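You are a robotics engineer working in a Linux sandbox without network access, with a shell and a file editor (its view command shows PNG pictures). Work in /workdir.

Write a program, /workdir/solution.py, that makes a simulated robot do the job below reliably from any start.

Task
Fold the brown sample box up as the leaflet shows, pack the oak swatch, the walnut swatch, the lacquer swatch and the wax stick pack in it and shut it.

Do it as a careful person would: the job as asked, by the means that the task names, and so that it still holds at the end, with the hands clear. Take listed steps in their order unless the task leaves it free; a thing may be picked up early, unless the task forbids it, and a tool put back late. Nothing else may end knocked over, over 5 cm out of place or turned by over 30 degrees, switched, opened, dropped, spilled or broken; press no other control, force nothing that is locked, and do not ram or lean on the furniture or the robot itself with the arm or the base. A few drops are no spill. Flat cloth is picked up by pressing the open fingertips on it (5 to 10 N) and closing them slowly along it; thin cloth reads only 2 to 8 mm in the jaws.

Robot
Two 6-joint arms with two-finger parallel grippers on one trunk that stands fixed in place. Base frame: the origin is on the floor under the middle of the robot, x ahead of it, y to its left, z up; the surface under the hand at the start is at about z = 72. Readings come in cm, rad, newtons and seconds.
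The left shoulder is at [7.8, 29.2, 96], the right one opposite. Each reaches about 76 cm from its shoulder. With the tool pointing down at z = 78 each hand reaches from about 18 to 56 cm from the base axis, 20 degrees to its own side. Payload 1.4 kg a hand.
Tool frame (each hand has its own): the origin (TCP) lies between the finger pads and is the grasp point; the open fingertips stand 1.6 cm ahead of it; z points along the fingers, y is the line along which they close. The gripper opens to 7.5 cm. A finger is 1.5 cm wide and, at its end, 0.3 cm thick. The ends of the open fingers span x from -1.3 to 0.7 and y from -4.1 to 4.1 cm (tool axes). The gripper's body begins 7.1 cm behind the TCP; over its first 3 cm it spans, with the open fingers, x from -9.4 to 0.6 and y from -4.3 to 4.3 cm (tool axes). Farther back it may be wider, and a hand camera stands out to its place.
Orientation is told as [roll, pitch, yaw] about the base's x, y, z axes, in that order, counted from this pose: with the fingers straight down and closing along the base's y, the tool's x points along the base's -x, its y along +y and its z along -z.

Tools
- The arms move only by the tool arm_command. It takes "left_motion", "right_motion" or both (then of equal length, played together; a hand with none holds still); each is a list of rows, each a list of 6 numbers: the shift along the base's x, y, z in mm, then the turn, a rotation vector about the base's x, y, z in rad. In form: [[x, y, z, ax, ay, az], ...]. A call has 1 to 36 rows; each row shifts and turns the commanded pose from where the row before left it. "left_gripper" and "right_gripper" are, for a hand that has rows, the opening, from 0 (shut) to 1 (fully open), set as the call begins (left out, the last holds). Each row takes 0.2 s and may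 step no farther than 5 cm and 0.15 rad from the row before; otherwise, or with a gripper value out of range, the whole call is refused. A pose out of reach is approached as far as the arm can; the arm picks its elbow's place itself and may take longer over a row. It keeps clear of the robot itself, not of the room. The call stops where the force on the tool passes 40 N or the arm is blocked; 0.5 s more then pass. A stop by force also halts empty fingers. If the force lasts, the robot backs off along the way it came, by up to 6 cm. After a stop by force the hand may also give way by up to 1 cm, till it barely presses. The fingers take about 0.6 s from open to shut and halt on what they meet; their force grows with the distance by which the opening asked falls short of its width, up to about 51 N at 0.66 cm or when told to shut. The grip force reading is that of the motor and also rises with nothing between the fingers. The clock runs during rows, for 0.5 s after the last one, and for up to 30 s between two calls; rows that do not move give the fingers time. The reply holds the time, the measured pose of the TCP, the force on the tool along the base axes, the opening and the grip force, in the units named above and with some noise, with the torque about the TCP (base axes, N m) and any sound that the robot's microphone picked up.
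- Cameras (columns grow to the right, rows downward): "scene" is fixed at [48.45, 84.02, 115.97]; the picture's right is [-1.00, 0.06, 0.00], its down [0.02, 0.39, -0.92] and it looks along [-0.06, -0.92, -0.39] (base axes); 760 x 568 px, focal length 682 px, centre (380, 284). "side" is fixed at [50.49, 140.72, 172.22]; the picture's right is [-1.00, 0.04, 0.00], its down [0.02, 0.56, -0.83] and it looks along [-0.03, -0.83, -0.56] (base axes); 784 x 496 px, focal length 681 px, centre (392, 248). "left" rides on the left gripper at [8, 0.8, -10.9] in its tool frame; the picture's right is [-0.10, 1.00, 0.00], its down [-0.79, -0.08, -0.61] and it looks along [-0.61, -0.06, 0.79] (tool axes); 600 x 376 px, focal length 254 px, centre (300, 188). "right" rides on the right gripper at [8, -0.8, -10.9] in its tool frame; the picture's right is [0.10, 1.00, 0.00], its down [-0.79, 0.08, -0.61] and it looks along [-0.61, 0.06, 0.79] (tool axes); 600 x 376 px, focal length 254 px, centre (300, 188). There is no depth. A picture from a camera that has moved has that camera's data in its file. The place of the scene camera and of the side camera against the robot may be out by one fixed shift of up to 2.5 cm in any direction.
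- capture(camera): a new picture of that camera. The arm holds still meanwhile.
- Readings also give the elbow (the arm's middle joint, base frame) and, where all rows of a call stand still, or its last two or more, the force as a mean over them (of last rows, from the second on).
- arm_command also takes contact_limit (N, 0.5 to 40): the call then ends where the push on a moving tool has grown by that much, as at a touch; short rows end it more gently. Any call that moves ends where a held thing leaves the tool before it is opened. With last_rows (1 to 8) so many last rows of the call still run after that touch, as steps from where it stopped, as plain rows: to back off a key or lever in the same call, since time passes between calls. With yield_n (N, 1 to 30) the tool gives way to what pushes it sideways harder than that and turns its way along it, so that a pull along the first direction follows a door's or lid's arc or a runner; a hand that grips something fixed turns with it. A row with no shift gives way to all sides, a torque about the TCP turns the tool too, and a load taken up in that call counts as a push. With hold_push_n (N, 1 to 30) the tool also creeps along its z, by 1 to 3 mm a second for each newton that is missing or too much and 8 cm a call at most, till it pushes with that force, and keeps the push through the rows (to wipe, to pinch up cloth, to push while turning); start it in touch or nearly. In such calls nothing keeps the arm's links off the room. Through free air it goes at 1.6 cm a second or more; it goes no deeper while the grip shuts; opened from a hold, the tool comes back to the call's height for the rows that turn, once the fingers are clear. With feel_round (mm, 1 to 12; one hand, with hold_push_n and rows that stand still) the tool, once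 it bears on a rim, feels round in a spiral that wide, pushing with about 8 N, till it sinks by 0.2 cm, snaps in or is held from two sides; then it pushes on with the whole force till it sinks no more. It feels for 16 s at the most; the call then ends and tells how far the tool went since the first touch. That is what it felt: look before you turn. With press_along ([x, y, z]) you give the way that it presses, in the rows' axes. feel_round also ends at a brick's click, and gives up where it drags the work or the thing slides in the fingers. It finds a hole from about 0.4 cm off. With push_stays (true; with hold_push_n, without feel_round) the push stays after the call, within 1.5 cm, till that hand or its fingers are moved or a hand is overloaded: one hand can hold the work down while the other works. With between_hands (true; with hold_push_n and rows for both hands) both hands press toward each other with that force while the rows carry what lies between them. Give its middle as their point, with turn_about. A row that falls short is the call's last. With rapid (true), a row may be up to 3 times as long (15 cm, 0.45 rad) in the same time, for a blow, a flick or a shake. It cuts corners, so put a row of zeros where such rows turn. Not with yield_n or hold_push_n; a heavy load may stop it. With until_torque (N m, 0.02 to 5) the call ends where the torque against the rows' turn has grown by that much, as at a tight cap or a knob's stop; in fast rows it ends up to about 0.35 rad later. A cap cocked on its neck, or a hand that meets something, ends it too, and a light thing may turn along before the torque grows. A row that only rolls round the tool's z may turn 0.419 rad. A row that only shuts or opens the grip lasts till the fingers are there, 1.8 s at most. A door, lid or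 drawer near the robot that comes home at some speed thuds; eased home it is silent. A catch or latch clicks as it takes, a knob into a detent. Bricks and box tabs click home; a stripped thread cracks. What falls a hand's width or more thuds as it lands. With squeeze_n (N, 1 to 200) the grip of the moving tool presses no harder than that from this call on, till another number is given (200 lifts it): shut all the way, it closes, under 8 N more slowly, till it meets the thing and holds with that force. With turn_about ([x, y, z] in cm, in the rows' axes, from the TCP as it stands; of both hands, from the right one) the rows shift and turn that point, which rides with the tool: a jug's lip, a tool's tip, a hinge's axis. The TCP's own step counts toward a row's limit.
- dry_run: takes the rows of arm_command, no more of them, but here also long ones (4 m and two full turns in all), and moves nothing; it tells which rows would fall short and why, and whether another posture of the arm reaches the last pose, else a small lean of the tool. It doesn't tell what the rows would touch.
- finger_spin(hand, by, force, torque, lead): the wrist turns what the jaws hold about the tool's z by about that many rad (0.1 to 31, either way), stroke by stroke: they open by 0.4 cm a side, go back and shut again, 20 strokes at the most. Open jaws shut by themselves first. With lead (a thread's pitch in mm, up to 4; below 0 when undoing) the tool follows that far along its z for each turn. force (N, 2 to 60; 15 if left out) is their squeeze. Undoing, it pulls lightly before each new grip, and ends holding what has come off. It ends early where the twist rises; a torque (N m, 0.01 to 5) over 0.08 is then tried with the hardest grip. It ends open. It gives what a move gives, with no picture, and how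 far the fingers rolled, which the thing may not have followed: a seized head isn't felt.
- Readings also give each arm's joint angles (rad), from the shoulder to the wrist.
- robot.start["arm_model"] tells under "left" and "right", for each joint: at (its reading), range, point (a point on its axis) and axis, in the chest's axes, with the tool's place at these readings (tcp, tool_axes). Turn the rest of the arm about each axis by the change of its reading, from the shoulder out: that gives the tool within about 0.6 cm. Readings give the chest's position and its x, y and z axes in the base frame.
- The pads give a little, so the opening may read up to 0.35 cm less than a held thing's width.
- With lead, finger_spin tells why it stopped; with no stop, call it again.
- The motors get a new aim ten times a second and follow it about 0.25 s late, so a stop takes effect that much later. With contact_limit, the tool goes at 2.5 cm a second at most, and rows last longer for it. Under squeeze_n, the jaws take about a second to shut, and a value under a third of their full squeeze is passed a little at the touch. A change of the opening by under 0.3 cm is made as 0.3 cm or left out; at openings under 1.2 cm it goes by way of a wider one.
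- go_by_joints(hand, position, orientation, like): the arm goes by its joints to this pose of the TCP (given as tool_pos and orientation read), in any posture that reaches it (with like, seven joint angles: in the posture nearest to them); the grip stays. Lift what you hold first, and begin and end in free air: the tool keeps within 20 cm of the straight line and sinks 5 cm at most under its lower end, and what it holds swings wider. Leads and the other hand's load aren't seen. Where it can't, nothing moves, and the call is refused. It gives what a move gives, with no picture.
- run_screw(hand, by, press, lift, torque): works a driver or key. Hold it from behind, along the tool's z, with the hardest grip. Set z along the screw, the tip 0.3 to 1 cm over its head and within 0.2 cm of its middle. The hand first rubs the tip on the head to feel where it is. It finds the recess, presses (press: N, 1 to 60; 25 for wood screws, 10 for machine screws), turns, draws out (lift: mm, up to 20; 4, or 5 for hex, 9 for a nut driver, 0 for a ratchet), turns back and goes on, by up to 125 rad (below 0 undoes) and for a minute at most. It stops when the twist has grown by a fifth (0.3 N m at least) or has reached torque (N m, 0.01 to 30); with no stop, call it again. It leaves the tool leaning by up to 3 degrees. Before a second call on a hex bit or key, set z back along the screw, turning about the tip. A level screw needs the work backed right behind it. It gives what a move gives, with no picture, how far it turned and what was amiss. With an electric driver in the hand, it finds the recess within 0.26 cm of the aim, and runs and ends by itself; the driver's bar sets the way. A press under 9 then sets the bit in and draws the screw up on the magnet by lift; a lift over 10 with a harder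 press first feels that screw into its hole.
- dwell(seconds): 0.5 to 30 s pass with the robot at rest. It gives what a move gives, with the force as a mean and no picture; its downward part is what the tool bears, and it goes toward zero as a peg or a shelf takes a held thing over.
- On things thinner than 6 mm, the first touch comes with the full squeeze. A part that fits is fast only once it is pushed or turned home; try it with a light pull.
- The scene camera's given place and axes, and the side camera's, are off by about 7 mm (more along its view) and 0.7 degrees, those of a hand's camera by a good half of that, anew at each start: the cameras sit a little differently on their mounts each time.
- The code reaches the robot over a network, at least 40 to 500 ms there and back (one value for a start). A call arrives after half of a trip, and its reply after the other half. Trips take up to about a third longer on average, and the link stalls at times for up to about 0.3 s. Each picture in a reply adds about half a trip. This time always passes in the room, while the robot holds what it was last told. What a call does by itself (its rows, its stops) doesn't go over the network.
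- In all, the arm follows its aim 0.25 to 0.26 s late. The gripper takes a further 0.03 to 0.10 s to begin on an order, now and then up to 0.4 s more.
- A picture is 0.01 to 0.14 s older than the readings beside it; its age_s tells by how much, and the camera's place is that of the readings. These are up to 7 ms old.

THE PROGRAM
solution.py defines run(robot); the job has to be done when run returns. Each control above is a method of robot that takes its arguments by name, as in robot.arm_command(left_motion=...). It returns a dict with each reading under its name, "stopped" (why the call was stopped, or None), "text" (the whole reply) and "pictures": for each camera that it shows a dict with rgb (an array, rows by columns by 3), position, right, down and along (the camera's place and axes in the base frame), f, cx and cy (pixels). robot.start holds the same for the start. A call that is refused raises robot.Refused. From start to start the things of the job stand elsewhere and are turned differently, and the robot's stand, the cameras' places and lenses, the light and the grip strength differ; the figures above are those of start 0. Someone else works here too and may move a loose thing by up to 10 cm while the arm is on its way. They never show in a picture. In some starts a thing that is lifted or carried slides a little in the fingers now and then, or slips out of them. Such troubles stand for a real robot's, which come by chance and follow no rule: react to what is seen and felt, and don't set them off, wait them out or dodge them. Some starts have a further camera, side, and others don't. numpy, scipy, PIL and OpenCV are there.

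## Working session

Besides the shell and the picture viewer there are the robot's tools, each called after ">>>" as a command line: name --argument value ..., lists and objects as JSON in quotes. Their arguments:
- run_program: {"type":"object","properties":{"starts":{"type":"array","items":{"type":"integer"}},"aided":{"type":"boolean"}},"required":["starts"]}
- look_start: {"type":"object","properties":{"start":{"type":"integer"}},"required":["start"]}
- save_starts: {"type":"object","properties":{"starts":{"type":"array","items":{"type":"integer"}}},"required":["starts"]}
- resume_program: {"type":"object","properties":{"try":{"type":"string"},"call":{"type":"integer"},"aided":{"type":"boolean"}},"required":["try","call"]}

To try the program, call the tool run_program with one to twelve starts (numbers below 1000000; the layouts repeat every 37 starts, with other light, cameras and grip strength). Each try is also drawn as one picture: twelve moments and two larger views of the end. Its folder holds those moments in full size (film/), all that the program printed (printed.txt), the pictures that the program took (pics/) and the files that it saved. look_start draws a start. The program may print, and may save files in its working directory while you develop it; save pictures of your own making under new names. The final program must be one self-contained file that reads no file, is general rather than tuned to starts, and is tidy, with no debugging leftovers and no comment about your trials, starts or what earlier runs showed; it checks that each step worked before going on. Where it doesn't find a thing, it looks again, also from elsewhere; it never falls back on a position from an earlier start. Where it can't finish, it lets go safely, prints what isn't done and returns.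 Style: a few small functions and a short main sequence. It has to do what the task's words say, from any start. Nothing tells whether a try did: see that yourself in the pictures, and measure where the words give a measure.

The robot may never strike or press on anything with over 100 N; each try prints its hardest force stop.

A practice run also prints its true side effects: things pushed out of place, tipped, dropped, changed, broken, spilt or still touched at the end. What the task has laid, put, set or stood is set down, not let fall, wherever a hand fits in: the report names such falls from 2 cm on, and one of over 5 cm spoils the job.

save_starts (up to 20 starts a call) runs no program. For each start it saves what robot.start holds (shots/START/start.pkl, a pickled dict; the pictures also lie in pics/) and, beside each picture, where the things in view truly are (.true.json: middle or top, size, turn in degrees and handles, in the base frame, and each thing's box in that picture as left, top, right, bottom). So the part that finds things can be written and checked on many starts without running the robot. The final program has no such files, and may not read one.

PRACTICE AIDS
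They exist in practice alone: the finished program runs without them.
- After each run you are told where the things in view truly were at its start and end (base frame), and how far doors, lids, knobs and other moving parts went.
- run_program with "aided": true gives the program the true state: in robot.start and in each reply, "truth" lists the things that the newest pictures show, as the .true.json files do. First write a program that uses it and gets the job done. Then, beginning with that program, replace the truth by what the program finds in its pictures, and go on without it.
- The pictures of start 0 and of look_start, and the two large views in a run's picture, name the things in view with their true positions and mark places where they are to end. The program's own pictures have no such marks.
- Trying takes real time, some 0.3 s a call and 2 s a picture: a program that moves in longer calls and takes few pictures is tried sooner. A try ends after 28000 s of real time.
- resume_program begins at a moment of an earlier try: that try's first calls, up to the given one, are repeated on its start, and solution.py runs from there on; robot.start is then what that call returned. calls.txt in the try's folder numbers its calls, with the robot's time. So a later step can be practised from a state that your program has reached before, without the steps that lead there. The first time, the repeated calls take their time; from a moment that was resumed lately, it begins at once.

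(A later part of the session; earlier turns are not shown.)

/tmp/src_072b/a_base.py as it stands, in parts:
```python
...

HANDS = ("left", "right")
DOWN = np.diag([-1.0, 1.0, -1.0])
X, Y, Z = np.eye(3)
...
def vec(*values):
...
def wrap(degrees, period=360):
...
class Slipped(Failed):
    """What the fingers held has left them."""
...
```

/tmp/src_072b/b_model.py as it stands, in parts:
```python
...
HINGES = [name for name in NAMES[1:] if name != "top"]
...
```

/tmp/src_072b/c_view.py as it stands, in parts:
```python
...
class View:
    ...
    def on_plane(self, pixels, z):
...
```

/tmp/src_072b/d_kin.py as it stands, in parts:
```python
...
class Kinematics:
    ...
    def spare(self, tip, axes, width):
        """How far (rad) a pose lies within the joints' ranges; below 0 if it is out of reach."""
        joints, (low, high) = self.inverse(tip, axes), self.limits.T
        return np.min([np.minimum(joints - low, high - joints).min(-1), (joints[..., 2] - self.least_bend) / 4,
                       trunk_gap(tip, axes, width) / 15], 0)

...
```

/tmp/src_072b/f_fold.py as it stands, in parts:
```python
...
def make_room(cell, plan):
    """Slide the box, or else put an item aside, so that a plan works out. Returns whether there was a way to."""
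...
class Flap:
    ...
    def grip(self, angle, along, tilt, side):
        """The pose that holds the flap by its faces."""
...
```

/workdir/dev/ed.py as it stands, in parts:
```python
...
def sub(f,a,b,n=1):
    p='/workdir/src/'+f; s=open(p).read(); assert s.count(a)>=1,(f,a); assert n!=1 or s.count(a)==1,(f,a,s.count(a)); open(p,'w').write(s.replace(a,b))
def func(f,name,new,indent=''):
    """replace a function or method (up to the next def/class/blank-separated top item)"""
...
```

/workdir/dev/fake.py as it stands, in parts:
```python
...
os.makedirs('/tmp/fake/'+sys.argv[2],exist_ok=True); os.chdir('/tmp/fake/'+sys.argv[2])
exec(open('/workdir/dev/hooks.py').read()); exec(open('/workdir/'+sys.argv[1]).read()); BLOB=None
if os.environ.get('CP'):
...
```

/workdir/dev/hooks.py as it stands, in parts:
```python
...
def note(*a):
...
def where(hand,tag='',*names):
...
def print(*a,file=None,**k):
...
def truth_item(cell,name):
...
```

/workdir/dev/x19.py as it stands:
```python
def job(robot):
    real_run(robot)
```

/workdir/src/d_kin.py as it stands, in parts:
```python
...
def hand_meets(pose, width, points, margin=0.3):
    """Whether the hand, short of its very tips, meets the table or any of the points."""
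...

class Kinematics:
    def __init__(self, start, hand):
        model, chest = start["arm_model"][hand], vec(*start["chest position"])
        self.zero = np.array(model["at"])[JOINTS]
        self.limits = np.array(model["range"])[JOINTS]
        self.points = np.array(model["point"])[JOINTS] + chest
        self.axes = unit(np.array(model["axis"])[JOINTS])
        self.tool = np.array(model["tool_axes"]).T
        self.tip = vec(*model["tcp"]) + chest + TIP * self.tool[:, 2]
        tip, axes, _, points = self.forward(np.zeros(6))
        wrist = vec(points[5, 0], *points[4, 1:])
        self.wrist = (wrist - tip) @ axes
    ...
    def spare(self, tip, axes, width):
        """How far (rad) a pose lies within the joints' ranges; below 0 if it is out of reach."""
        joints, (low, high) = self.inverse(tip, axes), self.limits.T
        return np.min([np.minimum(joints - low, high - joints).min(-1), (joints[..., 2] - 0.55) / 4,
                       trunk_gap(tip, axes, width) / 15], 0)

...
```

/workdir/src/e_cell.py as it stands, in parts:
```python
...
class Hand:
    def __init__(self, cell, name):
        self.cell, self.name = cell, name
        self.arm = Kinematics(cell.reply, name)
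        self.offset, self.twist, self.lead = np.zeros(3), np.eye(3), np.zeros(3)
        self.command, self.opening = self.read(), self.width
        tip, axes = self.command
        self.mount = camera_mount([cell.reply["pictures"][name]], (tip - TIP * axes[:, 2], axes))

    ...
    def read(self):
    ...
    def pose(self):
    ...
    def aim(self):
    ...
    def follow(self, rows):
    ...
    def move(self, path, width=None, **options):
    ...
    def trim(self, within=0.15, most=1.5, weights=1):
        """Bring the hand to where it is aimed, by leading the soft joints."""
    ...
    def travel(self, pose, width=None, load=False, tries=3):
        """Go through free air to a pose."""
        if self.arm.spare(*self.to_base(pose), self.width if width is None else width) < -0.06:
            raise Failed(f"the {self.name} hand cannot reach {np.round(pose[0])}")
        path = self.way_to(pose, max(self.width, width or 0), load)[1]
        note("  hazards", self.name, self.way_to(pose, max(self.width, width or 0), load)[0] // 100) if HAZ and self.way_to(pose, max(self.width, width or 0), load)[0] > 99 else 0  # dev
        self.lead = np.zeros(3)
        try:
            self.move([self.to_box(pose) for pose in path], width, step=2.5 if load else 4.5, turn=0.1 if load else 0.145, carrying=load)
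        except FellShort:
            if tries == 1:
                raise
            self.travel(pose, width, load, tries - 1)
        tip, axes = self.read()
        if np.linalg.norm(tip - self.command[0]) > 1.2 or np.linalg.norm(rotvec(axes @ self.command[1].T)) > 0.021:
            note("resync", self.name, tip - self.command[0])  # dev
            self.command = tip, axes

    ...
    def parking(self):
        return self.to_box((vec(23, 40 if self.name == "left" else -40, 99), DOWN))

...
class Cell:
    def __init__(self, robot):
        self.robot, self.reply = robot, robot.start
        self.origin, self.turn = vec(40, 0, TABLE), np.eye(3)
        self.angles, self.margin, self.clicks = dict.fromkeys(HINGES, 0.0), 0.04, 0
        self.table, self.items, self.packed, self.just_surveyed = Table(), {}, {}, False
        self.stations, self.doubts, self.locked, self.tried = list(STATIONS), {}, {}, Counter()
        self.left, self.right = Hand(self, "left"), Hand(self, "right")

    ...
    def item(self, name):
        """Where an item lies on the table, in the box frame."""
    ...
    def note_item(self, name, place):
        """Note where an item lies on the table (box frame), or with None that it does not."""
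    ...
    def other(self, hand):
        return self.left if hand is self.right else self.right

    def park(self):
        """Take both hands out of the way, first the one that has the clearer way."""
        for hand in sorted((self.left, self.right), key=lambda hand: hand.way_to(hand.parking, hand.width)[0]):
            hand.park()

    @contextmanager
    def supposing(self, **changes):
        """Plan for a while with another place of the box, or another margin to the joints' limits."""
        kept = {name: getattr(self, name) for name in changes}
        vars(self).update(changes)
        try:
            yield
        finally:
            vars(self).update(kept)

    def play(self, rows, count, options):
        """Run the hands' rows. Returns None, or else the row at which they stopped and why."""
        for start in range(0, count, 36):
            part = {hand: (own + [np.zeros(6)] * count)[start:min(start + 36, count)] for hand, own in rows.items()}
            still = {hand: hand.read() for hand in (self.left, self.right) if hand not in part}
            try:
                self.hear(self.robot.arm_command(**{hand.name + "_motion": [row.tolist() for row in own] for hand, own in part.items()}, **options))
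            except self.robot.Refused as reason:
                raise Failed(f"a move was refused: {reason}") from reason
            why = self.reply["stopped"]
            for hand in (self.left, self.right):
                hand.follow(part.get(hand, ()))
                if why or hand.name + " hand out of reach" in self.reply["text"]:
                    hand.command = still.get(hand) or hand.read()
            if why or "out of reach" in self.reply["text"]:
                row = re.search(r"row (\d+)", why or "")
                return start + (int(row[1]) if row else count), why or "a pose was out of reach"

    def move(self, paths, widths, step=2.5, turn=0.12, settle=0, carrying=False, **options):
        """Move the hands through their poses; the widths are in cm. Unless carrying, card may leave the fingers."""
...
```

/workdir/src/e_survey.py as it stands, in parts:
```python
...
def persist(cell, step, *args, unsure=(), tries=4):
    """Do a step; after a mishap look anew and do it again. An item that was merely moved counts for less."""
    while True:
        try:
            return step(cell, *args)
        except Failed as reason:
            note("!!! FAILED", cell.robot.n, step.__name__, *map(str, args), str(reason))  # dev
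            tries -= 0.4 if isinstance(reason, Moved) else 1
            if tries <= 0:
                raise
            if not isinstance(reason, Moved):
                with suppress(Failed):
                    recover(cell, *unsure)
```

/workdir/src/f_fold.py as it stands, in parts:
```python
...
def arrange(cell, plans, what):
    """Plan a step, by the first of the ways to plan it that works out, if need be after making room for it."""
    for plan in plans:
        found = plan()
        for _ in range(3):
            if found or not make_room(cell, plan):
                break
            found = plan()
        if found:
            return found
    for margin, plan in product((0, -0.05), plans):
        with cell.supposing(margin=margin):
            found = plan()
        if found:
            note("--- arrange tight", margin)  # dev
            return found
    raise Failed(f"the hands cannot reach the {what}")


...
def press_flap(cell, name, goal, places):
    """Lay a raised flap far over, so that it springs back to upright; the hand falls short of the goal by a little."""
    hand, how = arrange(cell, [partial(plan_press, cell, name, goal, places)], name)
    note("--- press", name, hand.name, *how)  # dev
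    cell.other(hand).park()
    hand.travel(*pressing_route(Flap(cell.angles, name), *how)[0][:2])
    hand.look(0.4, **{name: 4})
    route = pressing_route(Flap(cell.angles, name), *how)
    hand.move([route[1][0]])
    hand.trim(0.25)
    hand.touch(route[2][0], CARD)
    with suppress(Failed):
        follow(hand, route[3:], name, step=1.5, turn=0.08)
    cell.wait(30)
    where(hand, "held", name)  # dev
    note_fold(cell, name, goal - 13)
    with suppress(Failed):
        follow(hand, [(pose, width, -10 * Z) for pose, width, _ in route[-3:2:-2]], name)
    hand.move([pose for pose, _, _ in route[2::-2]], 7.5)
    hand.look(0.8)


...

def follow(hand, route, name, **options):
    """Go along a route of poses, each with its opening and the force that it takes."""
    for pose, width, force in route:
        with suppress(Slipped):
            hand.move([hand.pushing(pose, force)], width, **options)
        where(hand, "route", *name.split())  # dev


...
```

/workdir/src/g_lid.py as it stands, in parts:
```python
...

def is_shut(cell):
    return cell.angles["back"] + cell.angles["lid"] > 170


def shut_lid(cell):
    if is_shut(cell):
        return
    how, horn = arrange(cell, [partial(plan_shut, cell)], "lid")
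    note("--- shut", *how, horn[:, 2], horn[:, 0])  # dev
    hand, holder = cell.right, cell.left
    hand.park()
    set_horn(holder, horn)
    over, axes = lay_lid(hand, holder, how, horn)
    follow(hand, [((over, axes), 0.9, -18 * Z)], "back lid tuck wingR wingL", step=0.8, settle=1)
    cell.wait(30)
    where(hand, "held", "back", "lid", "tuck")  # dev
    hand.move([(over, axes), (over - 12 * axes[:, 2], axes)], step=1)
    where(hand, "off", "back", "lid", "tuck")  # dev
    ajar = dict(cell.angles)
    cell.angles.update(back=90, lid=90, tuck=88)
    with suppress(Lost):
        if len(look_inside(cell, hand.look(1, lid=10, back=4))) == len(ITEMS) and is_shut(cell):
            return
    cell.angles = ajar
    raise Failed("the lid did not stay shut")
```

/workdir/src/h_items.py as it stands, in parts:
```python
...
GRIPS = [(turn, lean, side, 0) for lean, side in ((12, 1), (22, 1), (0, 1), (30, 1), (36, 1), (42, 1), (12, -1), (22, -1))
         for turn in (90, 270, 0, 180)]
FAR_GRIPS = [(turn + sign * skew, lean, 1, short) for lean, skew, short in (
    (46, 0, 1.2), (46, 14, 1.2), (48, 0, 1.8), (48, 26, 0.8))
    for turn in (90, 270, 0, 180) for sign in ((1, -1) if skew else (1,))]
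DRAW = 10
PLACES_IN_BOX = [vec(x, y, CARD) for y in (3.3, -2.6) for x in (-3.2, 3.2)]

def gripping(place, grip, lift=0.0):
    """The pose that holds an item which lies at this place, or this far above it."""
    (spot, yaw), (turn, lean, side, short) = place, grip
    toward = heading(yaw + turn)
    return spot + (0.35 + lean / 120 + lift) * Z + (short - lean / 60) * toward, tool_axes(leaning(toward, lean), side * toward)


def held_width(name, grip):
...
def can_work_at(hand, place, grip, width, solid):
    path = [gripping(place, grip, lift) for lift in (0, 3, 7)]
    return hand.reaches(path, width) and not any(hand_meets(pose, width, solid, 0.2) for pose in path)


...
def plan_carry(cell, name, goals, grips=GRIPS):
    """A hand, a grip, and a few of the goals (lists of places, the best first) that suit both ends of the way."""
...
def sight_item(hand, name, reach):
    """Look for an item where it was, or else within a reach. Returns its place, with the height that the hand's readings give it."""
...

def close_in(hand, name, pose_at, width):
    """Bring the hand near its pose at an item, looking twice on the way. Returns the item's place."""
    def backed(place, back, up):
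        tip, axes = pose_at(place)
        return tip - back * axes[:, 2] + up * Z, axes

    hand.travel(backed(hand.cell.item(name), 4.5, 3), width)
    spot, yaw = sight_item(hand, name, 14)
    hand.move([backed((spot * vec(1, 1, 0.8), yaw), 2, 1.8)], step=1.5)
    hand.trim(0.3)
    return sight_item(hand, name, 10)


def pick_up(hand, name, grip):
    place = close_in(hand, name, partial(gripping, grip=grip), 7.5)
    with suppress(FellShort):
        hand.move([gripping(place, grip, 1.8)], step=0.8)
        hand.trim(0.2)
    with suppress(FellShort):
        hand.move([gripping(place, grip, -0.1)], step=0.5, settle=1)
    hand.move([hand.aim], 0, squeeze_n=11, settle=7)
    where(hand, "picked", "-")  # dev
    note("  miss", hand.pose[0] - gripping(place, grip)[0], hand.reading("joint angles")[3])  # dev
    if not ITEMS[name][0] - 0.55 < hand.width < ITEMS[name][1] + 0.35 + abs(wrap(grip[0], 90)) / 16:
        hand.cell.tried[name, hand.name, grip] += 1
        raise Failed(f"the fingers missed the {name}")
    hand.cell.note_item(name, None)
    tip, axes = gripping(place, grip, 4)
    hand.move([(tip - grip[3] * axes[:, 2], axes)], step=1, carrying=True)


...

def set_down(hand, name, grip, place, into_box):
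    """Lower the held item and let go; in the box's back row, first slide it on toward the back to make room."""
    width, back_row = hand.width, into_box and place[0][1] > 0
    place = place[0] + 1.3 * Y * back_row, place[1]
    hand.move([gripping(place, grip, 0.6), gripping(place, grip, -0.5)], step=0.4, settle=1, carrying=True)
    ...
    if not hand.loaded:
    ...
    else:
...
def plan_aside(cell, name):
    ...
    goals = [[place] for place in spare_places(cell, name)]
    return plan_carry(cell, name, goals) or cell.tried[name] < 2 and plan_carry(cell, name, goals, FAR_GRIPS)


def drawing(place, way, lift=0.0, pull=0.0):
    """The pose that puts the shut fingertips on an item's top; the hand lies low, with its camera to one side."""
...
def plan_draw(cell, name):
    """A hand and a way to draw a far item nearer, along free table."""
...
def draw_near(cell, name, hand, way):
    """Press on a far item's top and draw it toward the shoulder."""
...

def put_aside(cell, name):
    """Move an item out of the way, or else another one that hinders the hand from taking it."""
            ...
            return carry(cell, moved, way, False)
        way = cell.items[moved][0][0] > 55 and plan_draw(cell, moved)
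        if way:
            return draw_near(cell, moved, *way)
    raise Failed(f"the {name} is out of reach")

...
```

```bash
cd /workdir; cp -r src /tmp/src_075; cat > /tmp/e1.py <<'EOF'
exec(open('/workdir/dev/ed.py').read())
import re
# far items: back to the proven grips
sub('h_items.py','(46, 0, 1.2), (46, 14, 1.2), (48, 0, 1.8), (48, 26, 0.8))','(46, 0, 1.2), (46, 14, 1.2), (48, 0, 2.1), (48, 26, 0.8), (51, 0, 2.3), (51, 14, 1.8), (53, 0, 2.6), (53, 16, 2.3))')
sub('h_items.py','DRAW = 10\n','')
sub('h_items.py','''    return spot + (0.35 + lean / 120 + lift) * Z +''','''    height = 0.35 + lean / 120 + max(lean - 48, 0) / 9
    return spot + (height + lift) * Z +''')
sub('h_items.py','hand_meets(pose, width, solid, 0.2) for','hand_meets(pose, width, solid, 0.2 if grip[1] < 48 else -0.2) for')
s=open('/workdir/src/h_items.py').read()
a=s.index('def drawing('); b=s.index('def put_aside(')
open('/workdir/src/h_items.py','w').write(s[:a]+s[b:])
sub('h_items.py','''        way = cell.items[moved][0][0] > 55 and plan_draw(cell, moved)
        if way:
            return draw_near(cell, moved, *way)
''','')
sub('h_items.py','''    return plan_carry(cell, name, goals) or cell.tried[name] < 2 and plan_carry(cell, name, goals, FAR_GRIPS)
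''','''    for grips, bend in ((GRIPS, 0.55), (FAR_GRIPS, 0.7), (FAR_GRIPS, 0.5), (FAR_GRIPS, 0.3), (FAR_GRIPS, 0.1)):
        with cell.stretching(bend):
            way = plan_carry(cell, name, goals, grips)
        if way:
            return way
''')
sub('d_kin.py','class Kinematics:\n','class Kinematics:\n    least_bend = 0.55\n\n')
sub('d_kin.py','(joints[..., 2] - 0.55) / 4','(joints[..., 2] - self.least_bend) / 4')
sub('e_cell.py','''    def play(self, rows''','''    @contextmanager
    def stretching(self, bend):
        """Let the elbows straighten up to this bend for a while."""
        self.left.arm.least_bend = self.right.arm.least_bend = bend
        try:
            yield
        finally:
            self.left.arm.least_bend = self.right.arm.least_bend = Kinematics.least_bend

    def play(self, rows''')
# picking: vary the grip after a miss
func('h_items.py','close_in','''
def close_in(hand, name, grip):
    """Bring the open hand near an item, looking twice on the way. Returns the item's place."""
    def backed(place, back, up):
        tip, axes = gripping(place, grip)
        return tip - back * axes[:, 2] + up * Z, axes

    try:
        hand.travel(backed(hand.cell.item(name), 4.5, 3), 7.5)
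        spot, yaw = sight_item(hand, name, 14)
        hand.move([backed((spot * vec(1, 1, 0.8), yaw), 2, 1.8)], step=1.5)
        hand.trim(0.3)
        return sight_item(hand, name, 10)
    except (Lost, FellShort) as reason:
        hand.cell.tried[(name, grip[1]) if isinstance(reason, Lost) else (name, hand.name, grip)] += 1
        raise
''')
sub('h_items.py','close_in(hand, name, partial(gripping, grip=grip), 7.5)','close_in(hand, name, grip)')
# setting down
func('h_items.py','set_down','''
def slide_in_box(cell, place, grip):
    """How far an item can be slid toward the back; that makes room for the next one and for the tuck flap."""
    if place[0][1] > 0:
        return 1.3
    row_behind = any(spot[1] > 0 and spot[0] * place[0][0] > 0 for spot, _ in cell.packed.values())
    return row_behind * (1.3 - 0.6 * abs(gripping(place, grip)[1][1, 1]))


def set_down(hand, name, grip, place, into_box):
    """Lower the held item and let go."""
    width, slide = hand.width, into_box and slide_in_box(hand.cell, place, grip)
    place = place[0] + slide * Y, place[1]
    hand.move([gripping(place, grip, 0.6), gripping(place, grip, -0.5)], step=0.4, settle=1, carrying=True)
    where(hand, "set", "-"), note("  lies", truth_item(hand.cell, name))  # dev
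    if not hand.loaded:
        raise Slipped(f"the {name} left the fingers")
    hand.move([gripping(place, grip, -0.1)], width + 1.2 if into_box else 7.5, settle=2, squeeze_n=200)
    place = place[0] - 0.25 * slide * Y, place[1] + 90 * (abs(width - held_width(name, grip)) > 0.65 + abs(wrap(grip[0], 90)) / 16)
    if into_box:
        hand.cell.packed[name] = place
    else:
        hand.cell.note_item(name, place)
    tip, axes = hand.aim
    hand.move([(tip + 2.5 * Z - 0.8 * Y * into_box, axes), (tip + 7 * Z - 1.3 * Y * into_box, axes)], step=1.2)
''')
sub('h_items.py','''    pick_up(hand, name, grip)
    for place in places:''','''    pick_up(hand, name, grip)
    if into_box:
        places = [(spot + outward * vec(0.8 * np.sign(spot[0]), -1.2 * (spot[1] < 0), 0), yaw) for spot, yaw in places for outward in (0, 1)]
    for place in places:''')
# the lid
sub('g_lid.py','''def is_shut(''','''def press_lid(hand, over, axes):
    """Press the lid home. If it stops short, its tuck flap has landed on something; eased, that springs to the front wall."""
    for last in (False, False, True):
        follow(hand, [((over, axes), 0.9, -18 * Z)], step=0.8, settle=1)
        height = hand.pose[0][2]
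        if last or height < 4.85:
            return
        hand.move([(vec(*over[:2], height + 0.7), axes)], step=0.8, settle=1)
        hand.trim(0.2, weights=Z)
        where(hand, "eased", "back", "lid", "tuck")  # dev


def is_shut(''')
sub('g_lid.py','''    follow(hand, [((over, axes), 0.9, -18 * Z)], "back lid tuck wingR wingL", step=0.8, settle=1)
''','''    press_lid(hand, over, axes)
''')
# follow without names
sub('f_fold.py','def follow(hand, route, name, **options):','def follow(hand, route, **options):')
sub('f_fold.py','where(hand, "route", *name.split())  # dev','where(hand, "route", *WATCH)  # dev')
sub('f_fold.py','follow(hand, route[3:], name, step','follow(hand, route[3:], step')
sub('f_fold.py','route[-3:2:-2]], name)','route[-3:2:-2]])')
for f in ('f_fold.py','g_lid.py'):
    s=open('/workdir/src/'+f).read()
    s=re.sub(r'(follow\(hand, .*?), "[a-zA-Z ]+"( \+ name)?, step',r'\1, step',s)
    open('/workdir/src/'+f,'w').write(s)
sub('a_base.py','HANDS = ("left", "right")\n','HANDS = ("left", "right")  # dev\n')
# a blocked arm
sub('e_cell.py','''            if tries == 1:
                raise
            self.travel(''','''            if tries == 1:
                raise
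            if "would meet" in self.cell.reply["text"]:
                with suppress(FellShort):
                    self.move([(self.aim[0] + vec(3, 2 * self.side, 2) @ self.cell.turn, self.aim[1])], carrying=load)
            self.travel(''')
sub('e_cell.py','''        self.cell, self.name = cell, name
''','''        self.cell, self.name, self.side = cell, name, 1 if name == "left" else -1
''')
sub('e_cell.py','vec(23, 40 if self.name == "left" else -40, 99)','vec(23, 40 * self.side, 99)')
sub('e_cell.py','self.angles, self.margin, self.clicks = dict.fromkeys(HINGES, 0.0), 0.04, 0','self.angles, self.margin, self.clicks, self.stalls = dict.fromkeys(HINGES, 0.0), 0.04, 0, 0')
sub('e_survey.py','''            return step(cell, *args)
        except Failed as reason:
''','''            done, cell.stalls = step(cell, *args), 0
            return done
        except Failed as reason:
            cell.stalls += isinstance(reason, FellShort)
''')
sub('f_fold.py','''    for plan in plans:
        found = plan()
        for _ in range(3):''','''    if cell.stalls > 1:
        cell.stalls = 0
        make_room(cell, plans[0])
    for plan in plans:
        found = plan()
        for _ in range(3):''')
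sub('f_fold.py','''if need be after making room for it."""''','''if need be after making room for it.

    If an arm has stalled twice, room is made first.
    """''')
EOF
python3 /tmp/e1.py; grep -n "follow(hand" src/*.py | cut -c1-150; grep -n "on_plane" src/*.py dev/*.py | head -3; grep -n "def where" -A22 dev/hooks.py; grep -n "def truth_item" -A10 dev/hooks.py;  grep -n "def restore" -A22 dev/hooks.py
```

```text
src/f_fold.py:330:def can_follow(hand, route):
src/f_fold.py:338:        if can_follow(hand, route) and not any(hand_meets(pose, width, card[card[:, 2] > 0.8]) for pose, width, _ in route):
src/f_fold.py:354:        follow(hand, route[3:], step=1.5, turn=0.08)
src/f_fold.py:359:        follow(hand, [(pose, width, -10 * Z) for pose, width, _ in route[-3:2:-2]])
src/f_fold.py:451:def follow(hand, route, **options):
src/f_fold.py:470:    if can_follow(hand, route):
src/f_fold.py:488:    follow(hand, lifting_route(cell.angles, *how)[1:], step=0.8)
src/f_fold.py:524:        if can_follow(hand, route) and gap(hand.room([route[0][0], route[3][0], hand.pushing(*route[3][::2])], 0), room) > 2.5:
src/f_fold.py:563:    follow(hand, route[4:], step=0.9, turn=0.08)
src/f_fold.py:581:        follow(hand, route[2:], step=1, settle=1)
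src/g_lid.py:21:        if can_follow(hand, route) and not any(hand_meets(pose, 3, card_points({**cell.angles, "back": back, "lid": lid}, [name]))
src/g_lid.py:37:    follow(hand, route[2:], step=1.2, turn=0.07)
src/g_lid.py:109:    follow(hand, route[3:-2], step=1.0, settle=1)
src/g_lid.py:113:        follow(hand, [goal], step=1.0, settle=1)
src/g_lid.py:126:        follow(hand, [((over, axes), 0.9, -18 * Z)], step=0.8, settle=1)
src/c_view.py:64:    def on_plane(self, pixels, z):
49:def where(hand,tag='',*names):
50-    c=hand.cell; ta=true_angles(c.robot.n)
51-    note(' ',tag,c.robot.n,hand.name[0],'tip',hand.pose[0].round(1),'w',hand.width,'g',round(float(hand.reading('grasp_force'))),'F',hand.force.round().astype(int),angs({k:v for k,v in ta.items() if not names or k in names}),box_error(c))
52-def truebox(cell):
53-    b=TRUTH['box']; cell.origin=vec(*b['centre'][:2],72); cell.turn=turn_z(b['yaw'])
54-CELLS=[]; CPS={}
55-_init=Cell.__init__
56-def _cell_init(self,robot): _init(self,robot); CELLS.append(self)
57-Cell.__init__=_cell_init
58-def snapshot(cell,extra):
59-    return pickle.dumps(dict(cell={k:v for k,v in vars(cell).items() if k not in HANDS+('robot','reply','table')},hands={h:{k:(vars(v) if k=='arm' else v) for k,v in vars(getattr(cell,h)).items() if k!='cell'} for h in HANDS},
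60-               reply={k:v for k,v in cell.reply.items() if k not in('pictures','truth','text','arm_model')},truth=dict(TRUTH),n=cell.robot.n,extra=extra))
61-def checkpoint(cell,tag,**extra):
62-    open('cp_%s.pkl'%tag,'wb').write(snapshot(cell,extra)); note('CHECKPOINT',tag,'call',cell.robot.n)
63-def restore(robot,blob):
64-    import base64,zlib
65-    st=pickle.loads(zlib.decompress(base64.b64decode(blob))); cell=Cell.__new__(Cell); cell.margin=.04; cell.stations=[]; cell.clicks=0; cell.doubts={}; cell.locked={}; cell.tried=Counter(); cell.table,cell.items,cell.packed,cell.just_surveyed=Table(),{},{},False; vars(cell).update(st['cell']); TRUTH.update(st['truth'])
66-    cell.robot=robot; cell.reply=st['reply']; robot.n=st['n']
67-    for h in HANDS:
68-        hand=Hand.__new__(Hand); vars(hand).update(st['hands'][h]); arm=Kinematics.__new__(Kinematics); vars(arm).update(hand.arm); hand.arm=arm; hand.cell=cell; setattr(cell,h,hand)
69-    cell.extra=st['extra']; CELLS.append(cell)
70-    if 'table' in st: cell.table.free,cell.table.clear=(t.astype(float) for t in st['table']); cell.table.fixed=np.clip(6*(1.5-cell.table.clear),0,28); cell.note_item(None,None)
71-    return cell
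85:def truth_item(cell,name):
86-    t,b=TRUTH.get(name),TRUTH.get('box')
87-    return '' if not t or not b else '%s %.0f'%(fmt(((vec(*t['centre'])-b['centre'])@turn_z(b['yaw'])).round(1)),wrap(t['yaw']-b['yaw'],180))
63:def restore(robot,blob):
64-    import base64,zlib
65-    st=pickle.loads(zlib.decompress(base64.b64decode(blob))); cell=Cell.__new__(Cell); cell.margin=.04; cell.stations=[]; cell.clicks=0; cell.doubts={}; cell.locked={}; cell.tried=Counter(); cell.table,cell.items,cell.packed,cell.just_surveyed=Table(),{},{},False; vars(cell).update(st['cell']); TRUTH.update(st['truth'])
66-    cell.robot=robot; cell.reply=st['reply']; robot.n=st['n']
67-    for h in HANDS:
68-        hand=Hand.__new__(Hand); vars(hand).update(st['hands'][h]); arm=Kinematics.__new__(Kinematics); vars(arm).update(hand.arm); hand.arm=arm; hand.cell=cell; setattr(cell,h,hand)
69-    cell.extra=st['extra']; CELLS.append(cell)
70-    if 'table' in st: cell.table.free,cell.table.clear=(t.astype(float) for t in st['table']); cell.table.fixed=np.clip(6*(1.5-cell.table.clear),0,28); cell.note_item(None,None)
71-    return cell
72-real_run=run
73-def print(*a,file=None,**k):
74-    import builtins
75-    builtins.print(*a,file=file,**k)
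76-    if file is None and a and str(a[0]).startswith(("Stopped","The box is")): note("FINISHED" if "Stopped" not in a[0] else "GAVE UP",*a)
77-def run(robot):
78-    import traceback
79-    robot=Spy(robot)
80-    try: job(robot)
81-    except Exception: note(traceback.format_exc()[-900:])
82-    note('END',angs(true_angles()))
83-    if CELLS: CPS[robot.n]=snapshot(CELLS[-1],{}); CPS['table']=[t.astype('f2') for t in (CELLS[-1].table.free,CELLS[-1].table.clear)]
84-    pickle.dump(CPS,open('cps.pkl','wb')); pickle.dump(LOOKS,open('looks.pkl','wb')); pickle.dump(robot.hist,open('hist.pkl','wb'))
85-def truth_item(cell,name):
```

```bash
cd /workdir; cat > /tmp/e2.py <<'EOF'
exec(open('/workdir/dev/ed.py').read())
import re
s=open('/workdir/src/c_view.py').read()
m=re.search(r'    def on_plane\(.*?\n\n+(?=    def|def|class|\S)',s,re.S); print(m.group(0))
s=open('/workdir/dev/hooks.py').read()
s=s.replace("cell.margin=.04;","cell.margin=.04; cell.stalls=0;").replace("hand.cell=cell; setattr","hand.cell=cell; hand.side=1 if h=='left' else -1; setattr")
s=s.replace("def where(","WATCH=('back','lid','tuck','front','inner','top')\ndef where(")
open('/workdir/dev/hooks.py','w').write(s)
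EOF
python3 /tmp/e2.py; sed -n 55,75p src/c_view.py; grep -n "shares\b" -B3 -A12 src/c_wfind.py | sed -n 1,70p; cat dev/cp dev/mk2
```

```text
    def on_plane(self, pixels, z):
        rays = self.rays(pixels)
        return self.eye + rays * ((z - self.eye[2]) / rays[..., 2])[..., None]



    def pixels(self, points):
        local = (points - self.eye) @ self.axes
        return local[..., :2] / np.maximum(local[..., 2:], 0.5) * self.f + self.centre

    def rays(self, pixels):
        flat = (np.asarray(pixels, float) - self.centre) / self.f
        return np.concatenate([flat, np.ones_like(flat[..., :1])], -1) @ self.axes.T

    def on_plane(self, pixels, z):
        rays = self.rays(pixels)
        return self.eye + rays * ((z - self.eye[2]) / rays[..., 2])[..., None]

    def shift(self, step, about):
        turn = rot(step[3:])
        self.eye, self.axes = about + turn @ (self.eye - about) + step[:3], turn @ self.axes

    def enter(self, origin, turn):
        """Change to the frame that has this origin and these axes in the present one."""
        self.eye, self.axes = (self.eye - origin) @ turn, turn.T @ self.axes
        return self
62-    def mean(image, kernel):
63-        return cv2.filter2D(view.flat(image, grid).astype(np.float32), -1, kernel / kernel.sum())
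64-
65:    signs = mean(view.shares[name], disc(4)) * mean(view.shares["table"], disc(11) - np.pad(disc(8), 3))
66-    return signs * (0.3 + 0.7 * ramp(mean(ramp(view.tints[1], 0.05, 0.12), disc(7)), 0, 0.04)) if "wax" in name else signs
67-
68-
69-def item_colour(view, name, spot, scale, hidden):
70-    """How surely each pixel belongs to the item, judged against the table near it; a swatch's label is left open."""
71-    warmth, green, shade = view.tints
72-    table = (np.linalg.norm(np.indices(hidden.shape).T - view.pixels(spot), axis=2).T < 8 * scale) & (np.abs(warmth) < 0.05)
73-    warmth, glare = warmth - np.median(np.r_[0, warmth[table]]), ramp(shade - np.median(np.r_[0, shade[table]]), 0.04, 0.16)
74-    paper = ramp(warmth, 0.01, 0.07) * ramp(warmth, 0.4, 0.3)
75-    if "wax" in name:
76-        own = np.maximum(paper, ramp(green, 0.04, 0.1))
77-    elif "lacquer" in name:
--
156-    """The item's foot and heading in the box, or None; the items' tops are cooler or less green than the card."""
157-    card, grid = (card_mask(view, angles) > 0) & (robot_parts(view) == 0), plane((0, 0), 7.5, 0.25, 2.2)
158-    warmth, green = (tint - np.median(tint[card]) for tint in view.tints[:2])
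159:    top = view.flat(view.shares[name] * np.maximum(ramp(green, -0.012, -0.03), ramp(warmth, -0.15, -0.3)), grid)
160-    found = []
161-    for yaw in range(0, 180, 15):
162-        shape = (np.abs(plane((0, 0), 3.75, 0.25) @ turn_z(yaw)) < vec(*ITEMS[name]) / 2).all(2)
163-        filled = cv2.filter2D(top, -1, shape / shape.sum(), borderType=cv2.BORDER_CONSTANT)
164-        found.append((filled.max(), vec(*grid[np.unravel_index(filled.argmax(), filled.shape)][:2], CARD), yaw))
165-    fill, spot, yaw = max(found, key=lambda way: way[0])
166-    note("  inside", name, fill, spot, yaw)  # dev
167-    return (spot, yaw) if fill > 0.36 else None
168-
169-
170-def find_box(views, angles, reach, yaws, unsure=()):
171-    """The box's place and heading in the views' frame, and those views that show it, moved into the box's frame."""
172-    ways, found = search_box(views, angles, reach, yaws), []
173-    for spot, yaw in [ways[0]] + [way for way in ways if abs(wrap(way[1] - ways[0][1])) > 90][:1]:
174-        moved = [copy(view).enter(spot, turn_z(yaw)) for view in views]
175:        shares = np.array([fitted_share(register(view, angles, 5, 8, unsure)) for view in moved])
176:        found.append((shares.sum(), [(old, new) for old, new, share in zip(views, moved, shares) if share > max(0.4, shares.max() - 0.35)], yaw))
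177-    _, pairs, yaw = max(found, key=lambda way: way[0])
178-    if not pairs:
179-        raise Lost("the box was not found")
180-    steadiest = [pair for pair in pairs if not pair[0].hand] or pairs
181-    yaw += np.median([wrap(bearing(old.axes @ new.axes[0]) - yaw) for old, new in steadiest])
182-    return np.median([old.eye - turn_z(yaw) @ new.eye for old, new in pairs], 0) * vec(1, 1, 0), yaw, [new for _, new in pairs]
183-
184-
185-class Table:
186-    """A map, in the base frame, of where the table top is free and where something stands on it."""
187-    GRID = plane((45, 0), 75, 1)
188-
--
195-        votes = 0
196-        for view in views:
197-            shown = view.flat(1.0 - robot_parts(view), grid) > 0.9
198:            votes = votes + shown * (ramp(view.flat(view.shares["table"], grid), 0.3, 0.7) - 0.4)
199-        seen = cv2.morphologyEx((votes > 0.05).astype(np.uint8), cv2.MORPH_OPEN, disc(1))
200-        cells = self.cells(covered @ turn.T + origin)
201-        seen = cv2.morphologyEx(seen | cv2.dilate(self.marked(cells), disc(1)), cv2.MORPH_CLOSE, disc(2))
202-        labels = cv2.connectedComponents(seen)[1]
203-        seen = labels == labels[self.cells(origin)]
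204-        taken = ~seen & (np.cumsum(seen, 0) > 12)
205-        self.free = distance_transform_edt(seen)
206-        self.clear = distance_transform_edt(~taken) - distance_transform_edt(taken)
207-        self.fixed = np.clip(6 * (1.5 - self.clear), 0, 28)
208-
209-    def lay_out(self, spots):
210-        """Enter the items that lie at these spots."""
#!/usr/bin/env python3
# cp run n -> /workdir/cp.pkl (state after call n of that run)
import sys,glob,pickle
d=sorted(glob.glob('/workdir/runs/'+sys.argv[1]+'*'))[-1]; C=pickle.load(open(d+'/cps.pkl','rb')); st=pickle.loads(C[int(sys.argv[2])])
if 'table' in C: st['table']=C['table']
pickle.dump(st,open('/workdir/cp.pkl','wb')); print(d)
#!/usr/bin/env python3
# mk2 experiment.py [checkpoint.pkl]
import sys,glob,base64,zlib,py_compile
s=''.join(open(f).read() for f in sorted(glob.glob('/workdir/src/[a-y]_*.py')))+open('/workdir/dev/hooks.py').read()+open(sys.argv[1]).read()
s+='\nBLOB=%r\n'%(base64.b64encode(zlib.compress(open(sys.argv[2],'rb').read())).decode() if len(sys.argv)>2 else None)
open('/workdir/solution.py','w').write(s); py_compile.compile('/workdir/solution.py',doraise=True)
```

```bash
cd /workdir; cat > /tmp/e3.py <<'EOF'
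exec(open('/workdir/dev/ed.py').read())
sub('c_view.py','''    def on_plane(self, pixels, z):
        rays = self.rays(pixels)
        return self.eye + rays * ((z - self.eye[2]) / rays[..., 2])[..., None]

''','')
EOF
python3 /tmp/e3.py; dev/strip /tmp/x.py; cat dev/dry; (time dev/dry x19.py $(seq 0 36)) 2>&1 | cut -c1-200 | tail -50
```

```text
2402 lines; longest 165
#!/bin/bash
# dry xN.py starts... : offline dry tests, summary
cd /workdir; f=$1; shift; export OMP_NUM_THREADS=1 OPENBLAS_NUM_THREADS=1
printf '%s\n' "$@" | xargs -P 2 -I{} sh -c "timeout 200 python3 dev/fake.py dev/$f {} > /tmp/fake/out{}.txt 2>&1"
for s in "$@"; do o=/tmp/fake/out$s.txt; echo "$s $(grep FINISHED $o) carry $(grep -c -e '--- carry' $o) steer $(grep -c -e '--- steer' $o) haz $(grep -c hazards $o) unr $(grep -c UNREACH $o) $(tail -1 $o) | $(grep -e '--- arrange' $o | cut -d' ' -f3 | tr '\n' ' ') | $(grep FAILED $o | head -1 | cut -c5-110)"; done
Still running in the background as job /tmp/bash_jobs.1000/3905fdb8a70d (pid 21728).
```

```bash
cat /tmp/bash_jobs.1000/3905fdb8a70d/stdout | tail -45
```

```text
# dry xN.py starts... : offline dry tests, summary
cd /workdir; f=$1; shift; export OMP_NUM_THREADS=1 OPENBLAS_NUM_THREADS=1
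printf '%s\n' "$@" | xargs -P 2 -I{} sh -c "timeout 200 python3 dev/fake.py dev/$f {} > /tmp/fake/out{}.txt 2>&1"
for s in "$@"; do o=/tmp/fake/out$s.txt; echo "$s $(grep FINISHED $o) carry $(grep -c -e '--- carry' $o) steer $(grep -c -e '--- steer' $o) haz $(grep -c hazards $o) unr $(grep -c UNREACH $o) $(tail -1 $o) | $(grep -e '--- arrange' $o | cut -d' ' -f3 | tr '\n' ' ') | $(grep FAILED $o | head -1 | cut -c5-110)"; done
0 FINISHED The box is folded, packed and shut. carry 7 steer 7 haz 2 unr 0 25.2s | plan_pinch plan_roll plan_pinch plan_press  | 
1 FINISHED The box is folded, packed and shut. carry 7 steer 6 haz 2 unr 0 25.5s | plan_pinch plan_pinch plan_press  | 
2 FINISHED The box is folded, packed and shut. carry 7 steer 6 haz 2 unr 0 25.3s | plan_pinch plan_pinch plan_press  | 
3 FINISHED The box is folded, packed and shut. carry 6 steer 6 haz 3 unr 0 26.3s | tight plan_pinch plan_pinch plan_press  | 
4 FINISHED The box is folded, packed and shut. carry 8 steer 6 haz 2 unr 0 26.4s | plan_pinch plan_pinch plan_press  | 
5 FINISHED The box is folded, packed and shut. carry 8 steer 13 haz 6 unr 2 96.5s | plan_pinch plan_roll plan_roll plan_roll plan_roll plan_pinch plan_roll plan_close plan_roll plan_press  | 
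6 FINISHED The box is folded, packed and shut. carry 7 steer 6 haz 2 unr 0 26.6s | plan_pinch plan_pinch plan_press  | 
7 FINISHED The box is folded, packed and shut. carry 6 steer 5 haz 3 unr 0 24.5s | plan_pinch plan_pinch  | 
8 FINISHED The box is folded, packed and shut. carry 8 steer 6 haz 2 unr 0 26.1s | plan_pinch plan_pinch plan_press  | 
9 FINISHED The box is folded, packed and shut. carry 6 steer 6 haz 2 unr 0 26.5s | plan_pinch plan_pinch plan_press  | 
10 FINISHED The box is folded, packed and shut. carry 5 steer 6 haz 2 unr 0 23.9s | plan_pinch plan_pinch plan_press  | 
11 FINISHED The box is folded, packed and shut. carry 6 steer 6 haz 2 unr 0 26.7s | plan_pinch plan_pinch plan_press  | 
12 FINISHED The box is folded, packed and shut. carry 5 steer 5 haz 2 unr 0 24.6s | plan_pinch plan_press  | 
13 FINISHED The box is folded, packed and shut. carry 7 steer 6 haz 3 unr 0 26.5s | plan_pinch plan_close plan_pinch  | 
14 FINISHED The box is folded, packed and shut. carry 7 steer 9 haz 3 unr 0 32.2s | plan_pinch plan_roll plan_roll plan_pinch plan_close plan_roll  | 
15 FINISHED The box is folded, packed and shut. carry 6 steer 6 haz 2 unr 0 28.2s | plan_pinch plan_pinch plan_press  | 
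16 FINISHED The box is folded, packed and shut. carry 6 steer 6 haz 2 unr 0 22.8s | plan_roll plan_pinch plan_press  | 
17 FINISHED The box is folded, packed and shut. carry 6 steer 6 haz 2 unr 0 24.2s | plan_pinch plan_pinch plan_press  | 
18 FINISHED The box is folded, packed and shut. carry 6 steer 5 haz 3 unr 0 23.2s | plan_pinch plan_press  | 
19 FINISHED The box is folded, packed and shut. carry 7 steer 7 haz 2 unr 0 23.7s | plan_pinch plan_roll plan_pinch plan_press  | 
20 FINISHED The box is folded, packed and shut. carry 7 steer 6 haz 2 unr 0 26.6s | plan_pinch plan_pinch plan_press  | 
21 FINISHED The box is folded, packed and shut. carry 5 steer 8 haz 2 unr 0 27.7s | plan_pinch plan_roll plan_pinch plan_roll plan_close  | 
22 FINISHED The box is folded, packed and shut. carry 5 steer 6 haz 2 unr 0 23.3s | tight plan_pinch plan_pinch plan_press  | 
23 FINISHED The box is folded, packed and shut. carry 8 steer 6 haz 6 unr 0 23.6s | plan_pinch plan_pinch plan_press  | 
24 FINISHED The box is folded, packed and shut. carry 6 steer 5 haz 2 unr 0 22.9s | plan_pinch plan_press  | 
25 FINISHED The box is folded, packed and shut. carry 7 steer 6 haz 3 unr 0 27.5s | plan_pinch plan_pinch plan_press  | 
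26 FINISHED The box is folded, packed and shut. carry 7 steer 11 haz 8 unr 0 32.7s | plan_pinch plan_roll plan_roll plan_roll plan_pinch plan_close plan_pinch plan_roll  | 
27 FINISHED The box is folded, packed and shut. carry 6 steer 6 haz 6 unr 0 22.6s | plan_roll plan_pinch plan_press  | 
28 FINISHED The box is folded, packed and shut. carry 5 steer 7 haz 3 unr 0 23.7s | plan_pinch plan_roll plan_pinch plan_press  | 
29 FINISHED The box is folded, packed and shut. carry 6 steer 6 haz 2 unr 0 25.7s | plan_pinch plan_pinch plan_press  | 
30 FINISHED The box is folded, packed and shut. carry 7 steer 12 haz 9 unr 0 48.8s | plan_roll plan_roll plan_roll plan_roll plan_roll plan_pinch plan_roll plan_lift plan_close  | 
31 FINISHED The box is folded, packed and shut. carry 5 steer 6 haz 3 unr 0 23.5s | plan_roll plan_pinch plan_press  | 
32 FINISHED The box is folded, packed and shut. carry 6 steer 6 haz 3 unr 0 48.6s | plan_roll plan_pinch plan_press  | 
33 FINISHED The box is folded, packed and shut. carry 5 steer 9 haz 4 unr 0 34.3s | plan_pinch plan_roll plan_roll plan_pinch plan_close  | 
34 FINISHED The box is folded, packed and shut. carry 7 steer 11 haz 4 unr 0 75.7s | plan_pinch plan_roll plan_roll plan_roll plan_pinch plan_roll plan_lift plan_roll  | 
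35 FINISHED The box is folded, packed and shut. carry 7 steer 6 haz 2 unr 0 28.1s | plan_pinch plan_pinch plan_press  | 
36 FINISHED The box is folded, packed and shut. carry 5 steer 6 haz 2 unr 0 24.6s | plan_pinch plan_pinch plan_press  | 

real	9m41.846s
user	18m42.508s
sys	0m2.830s
```

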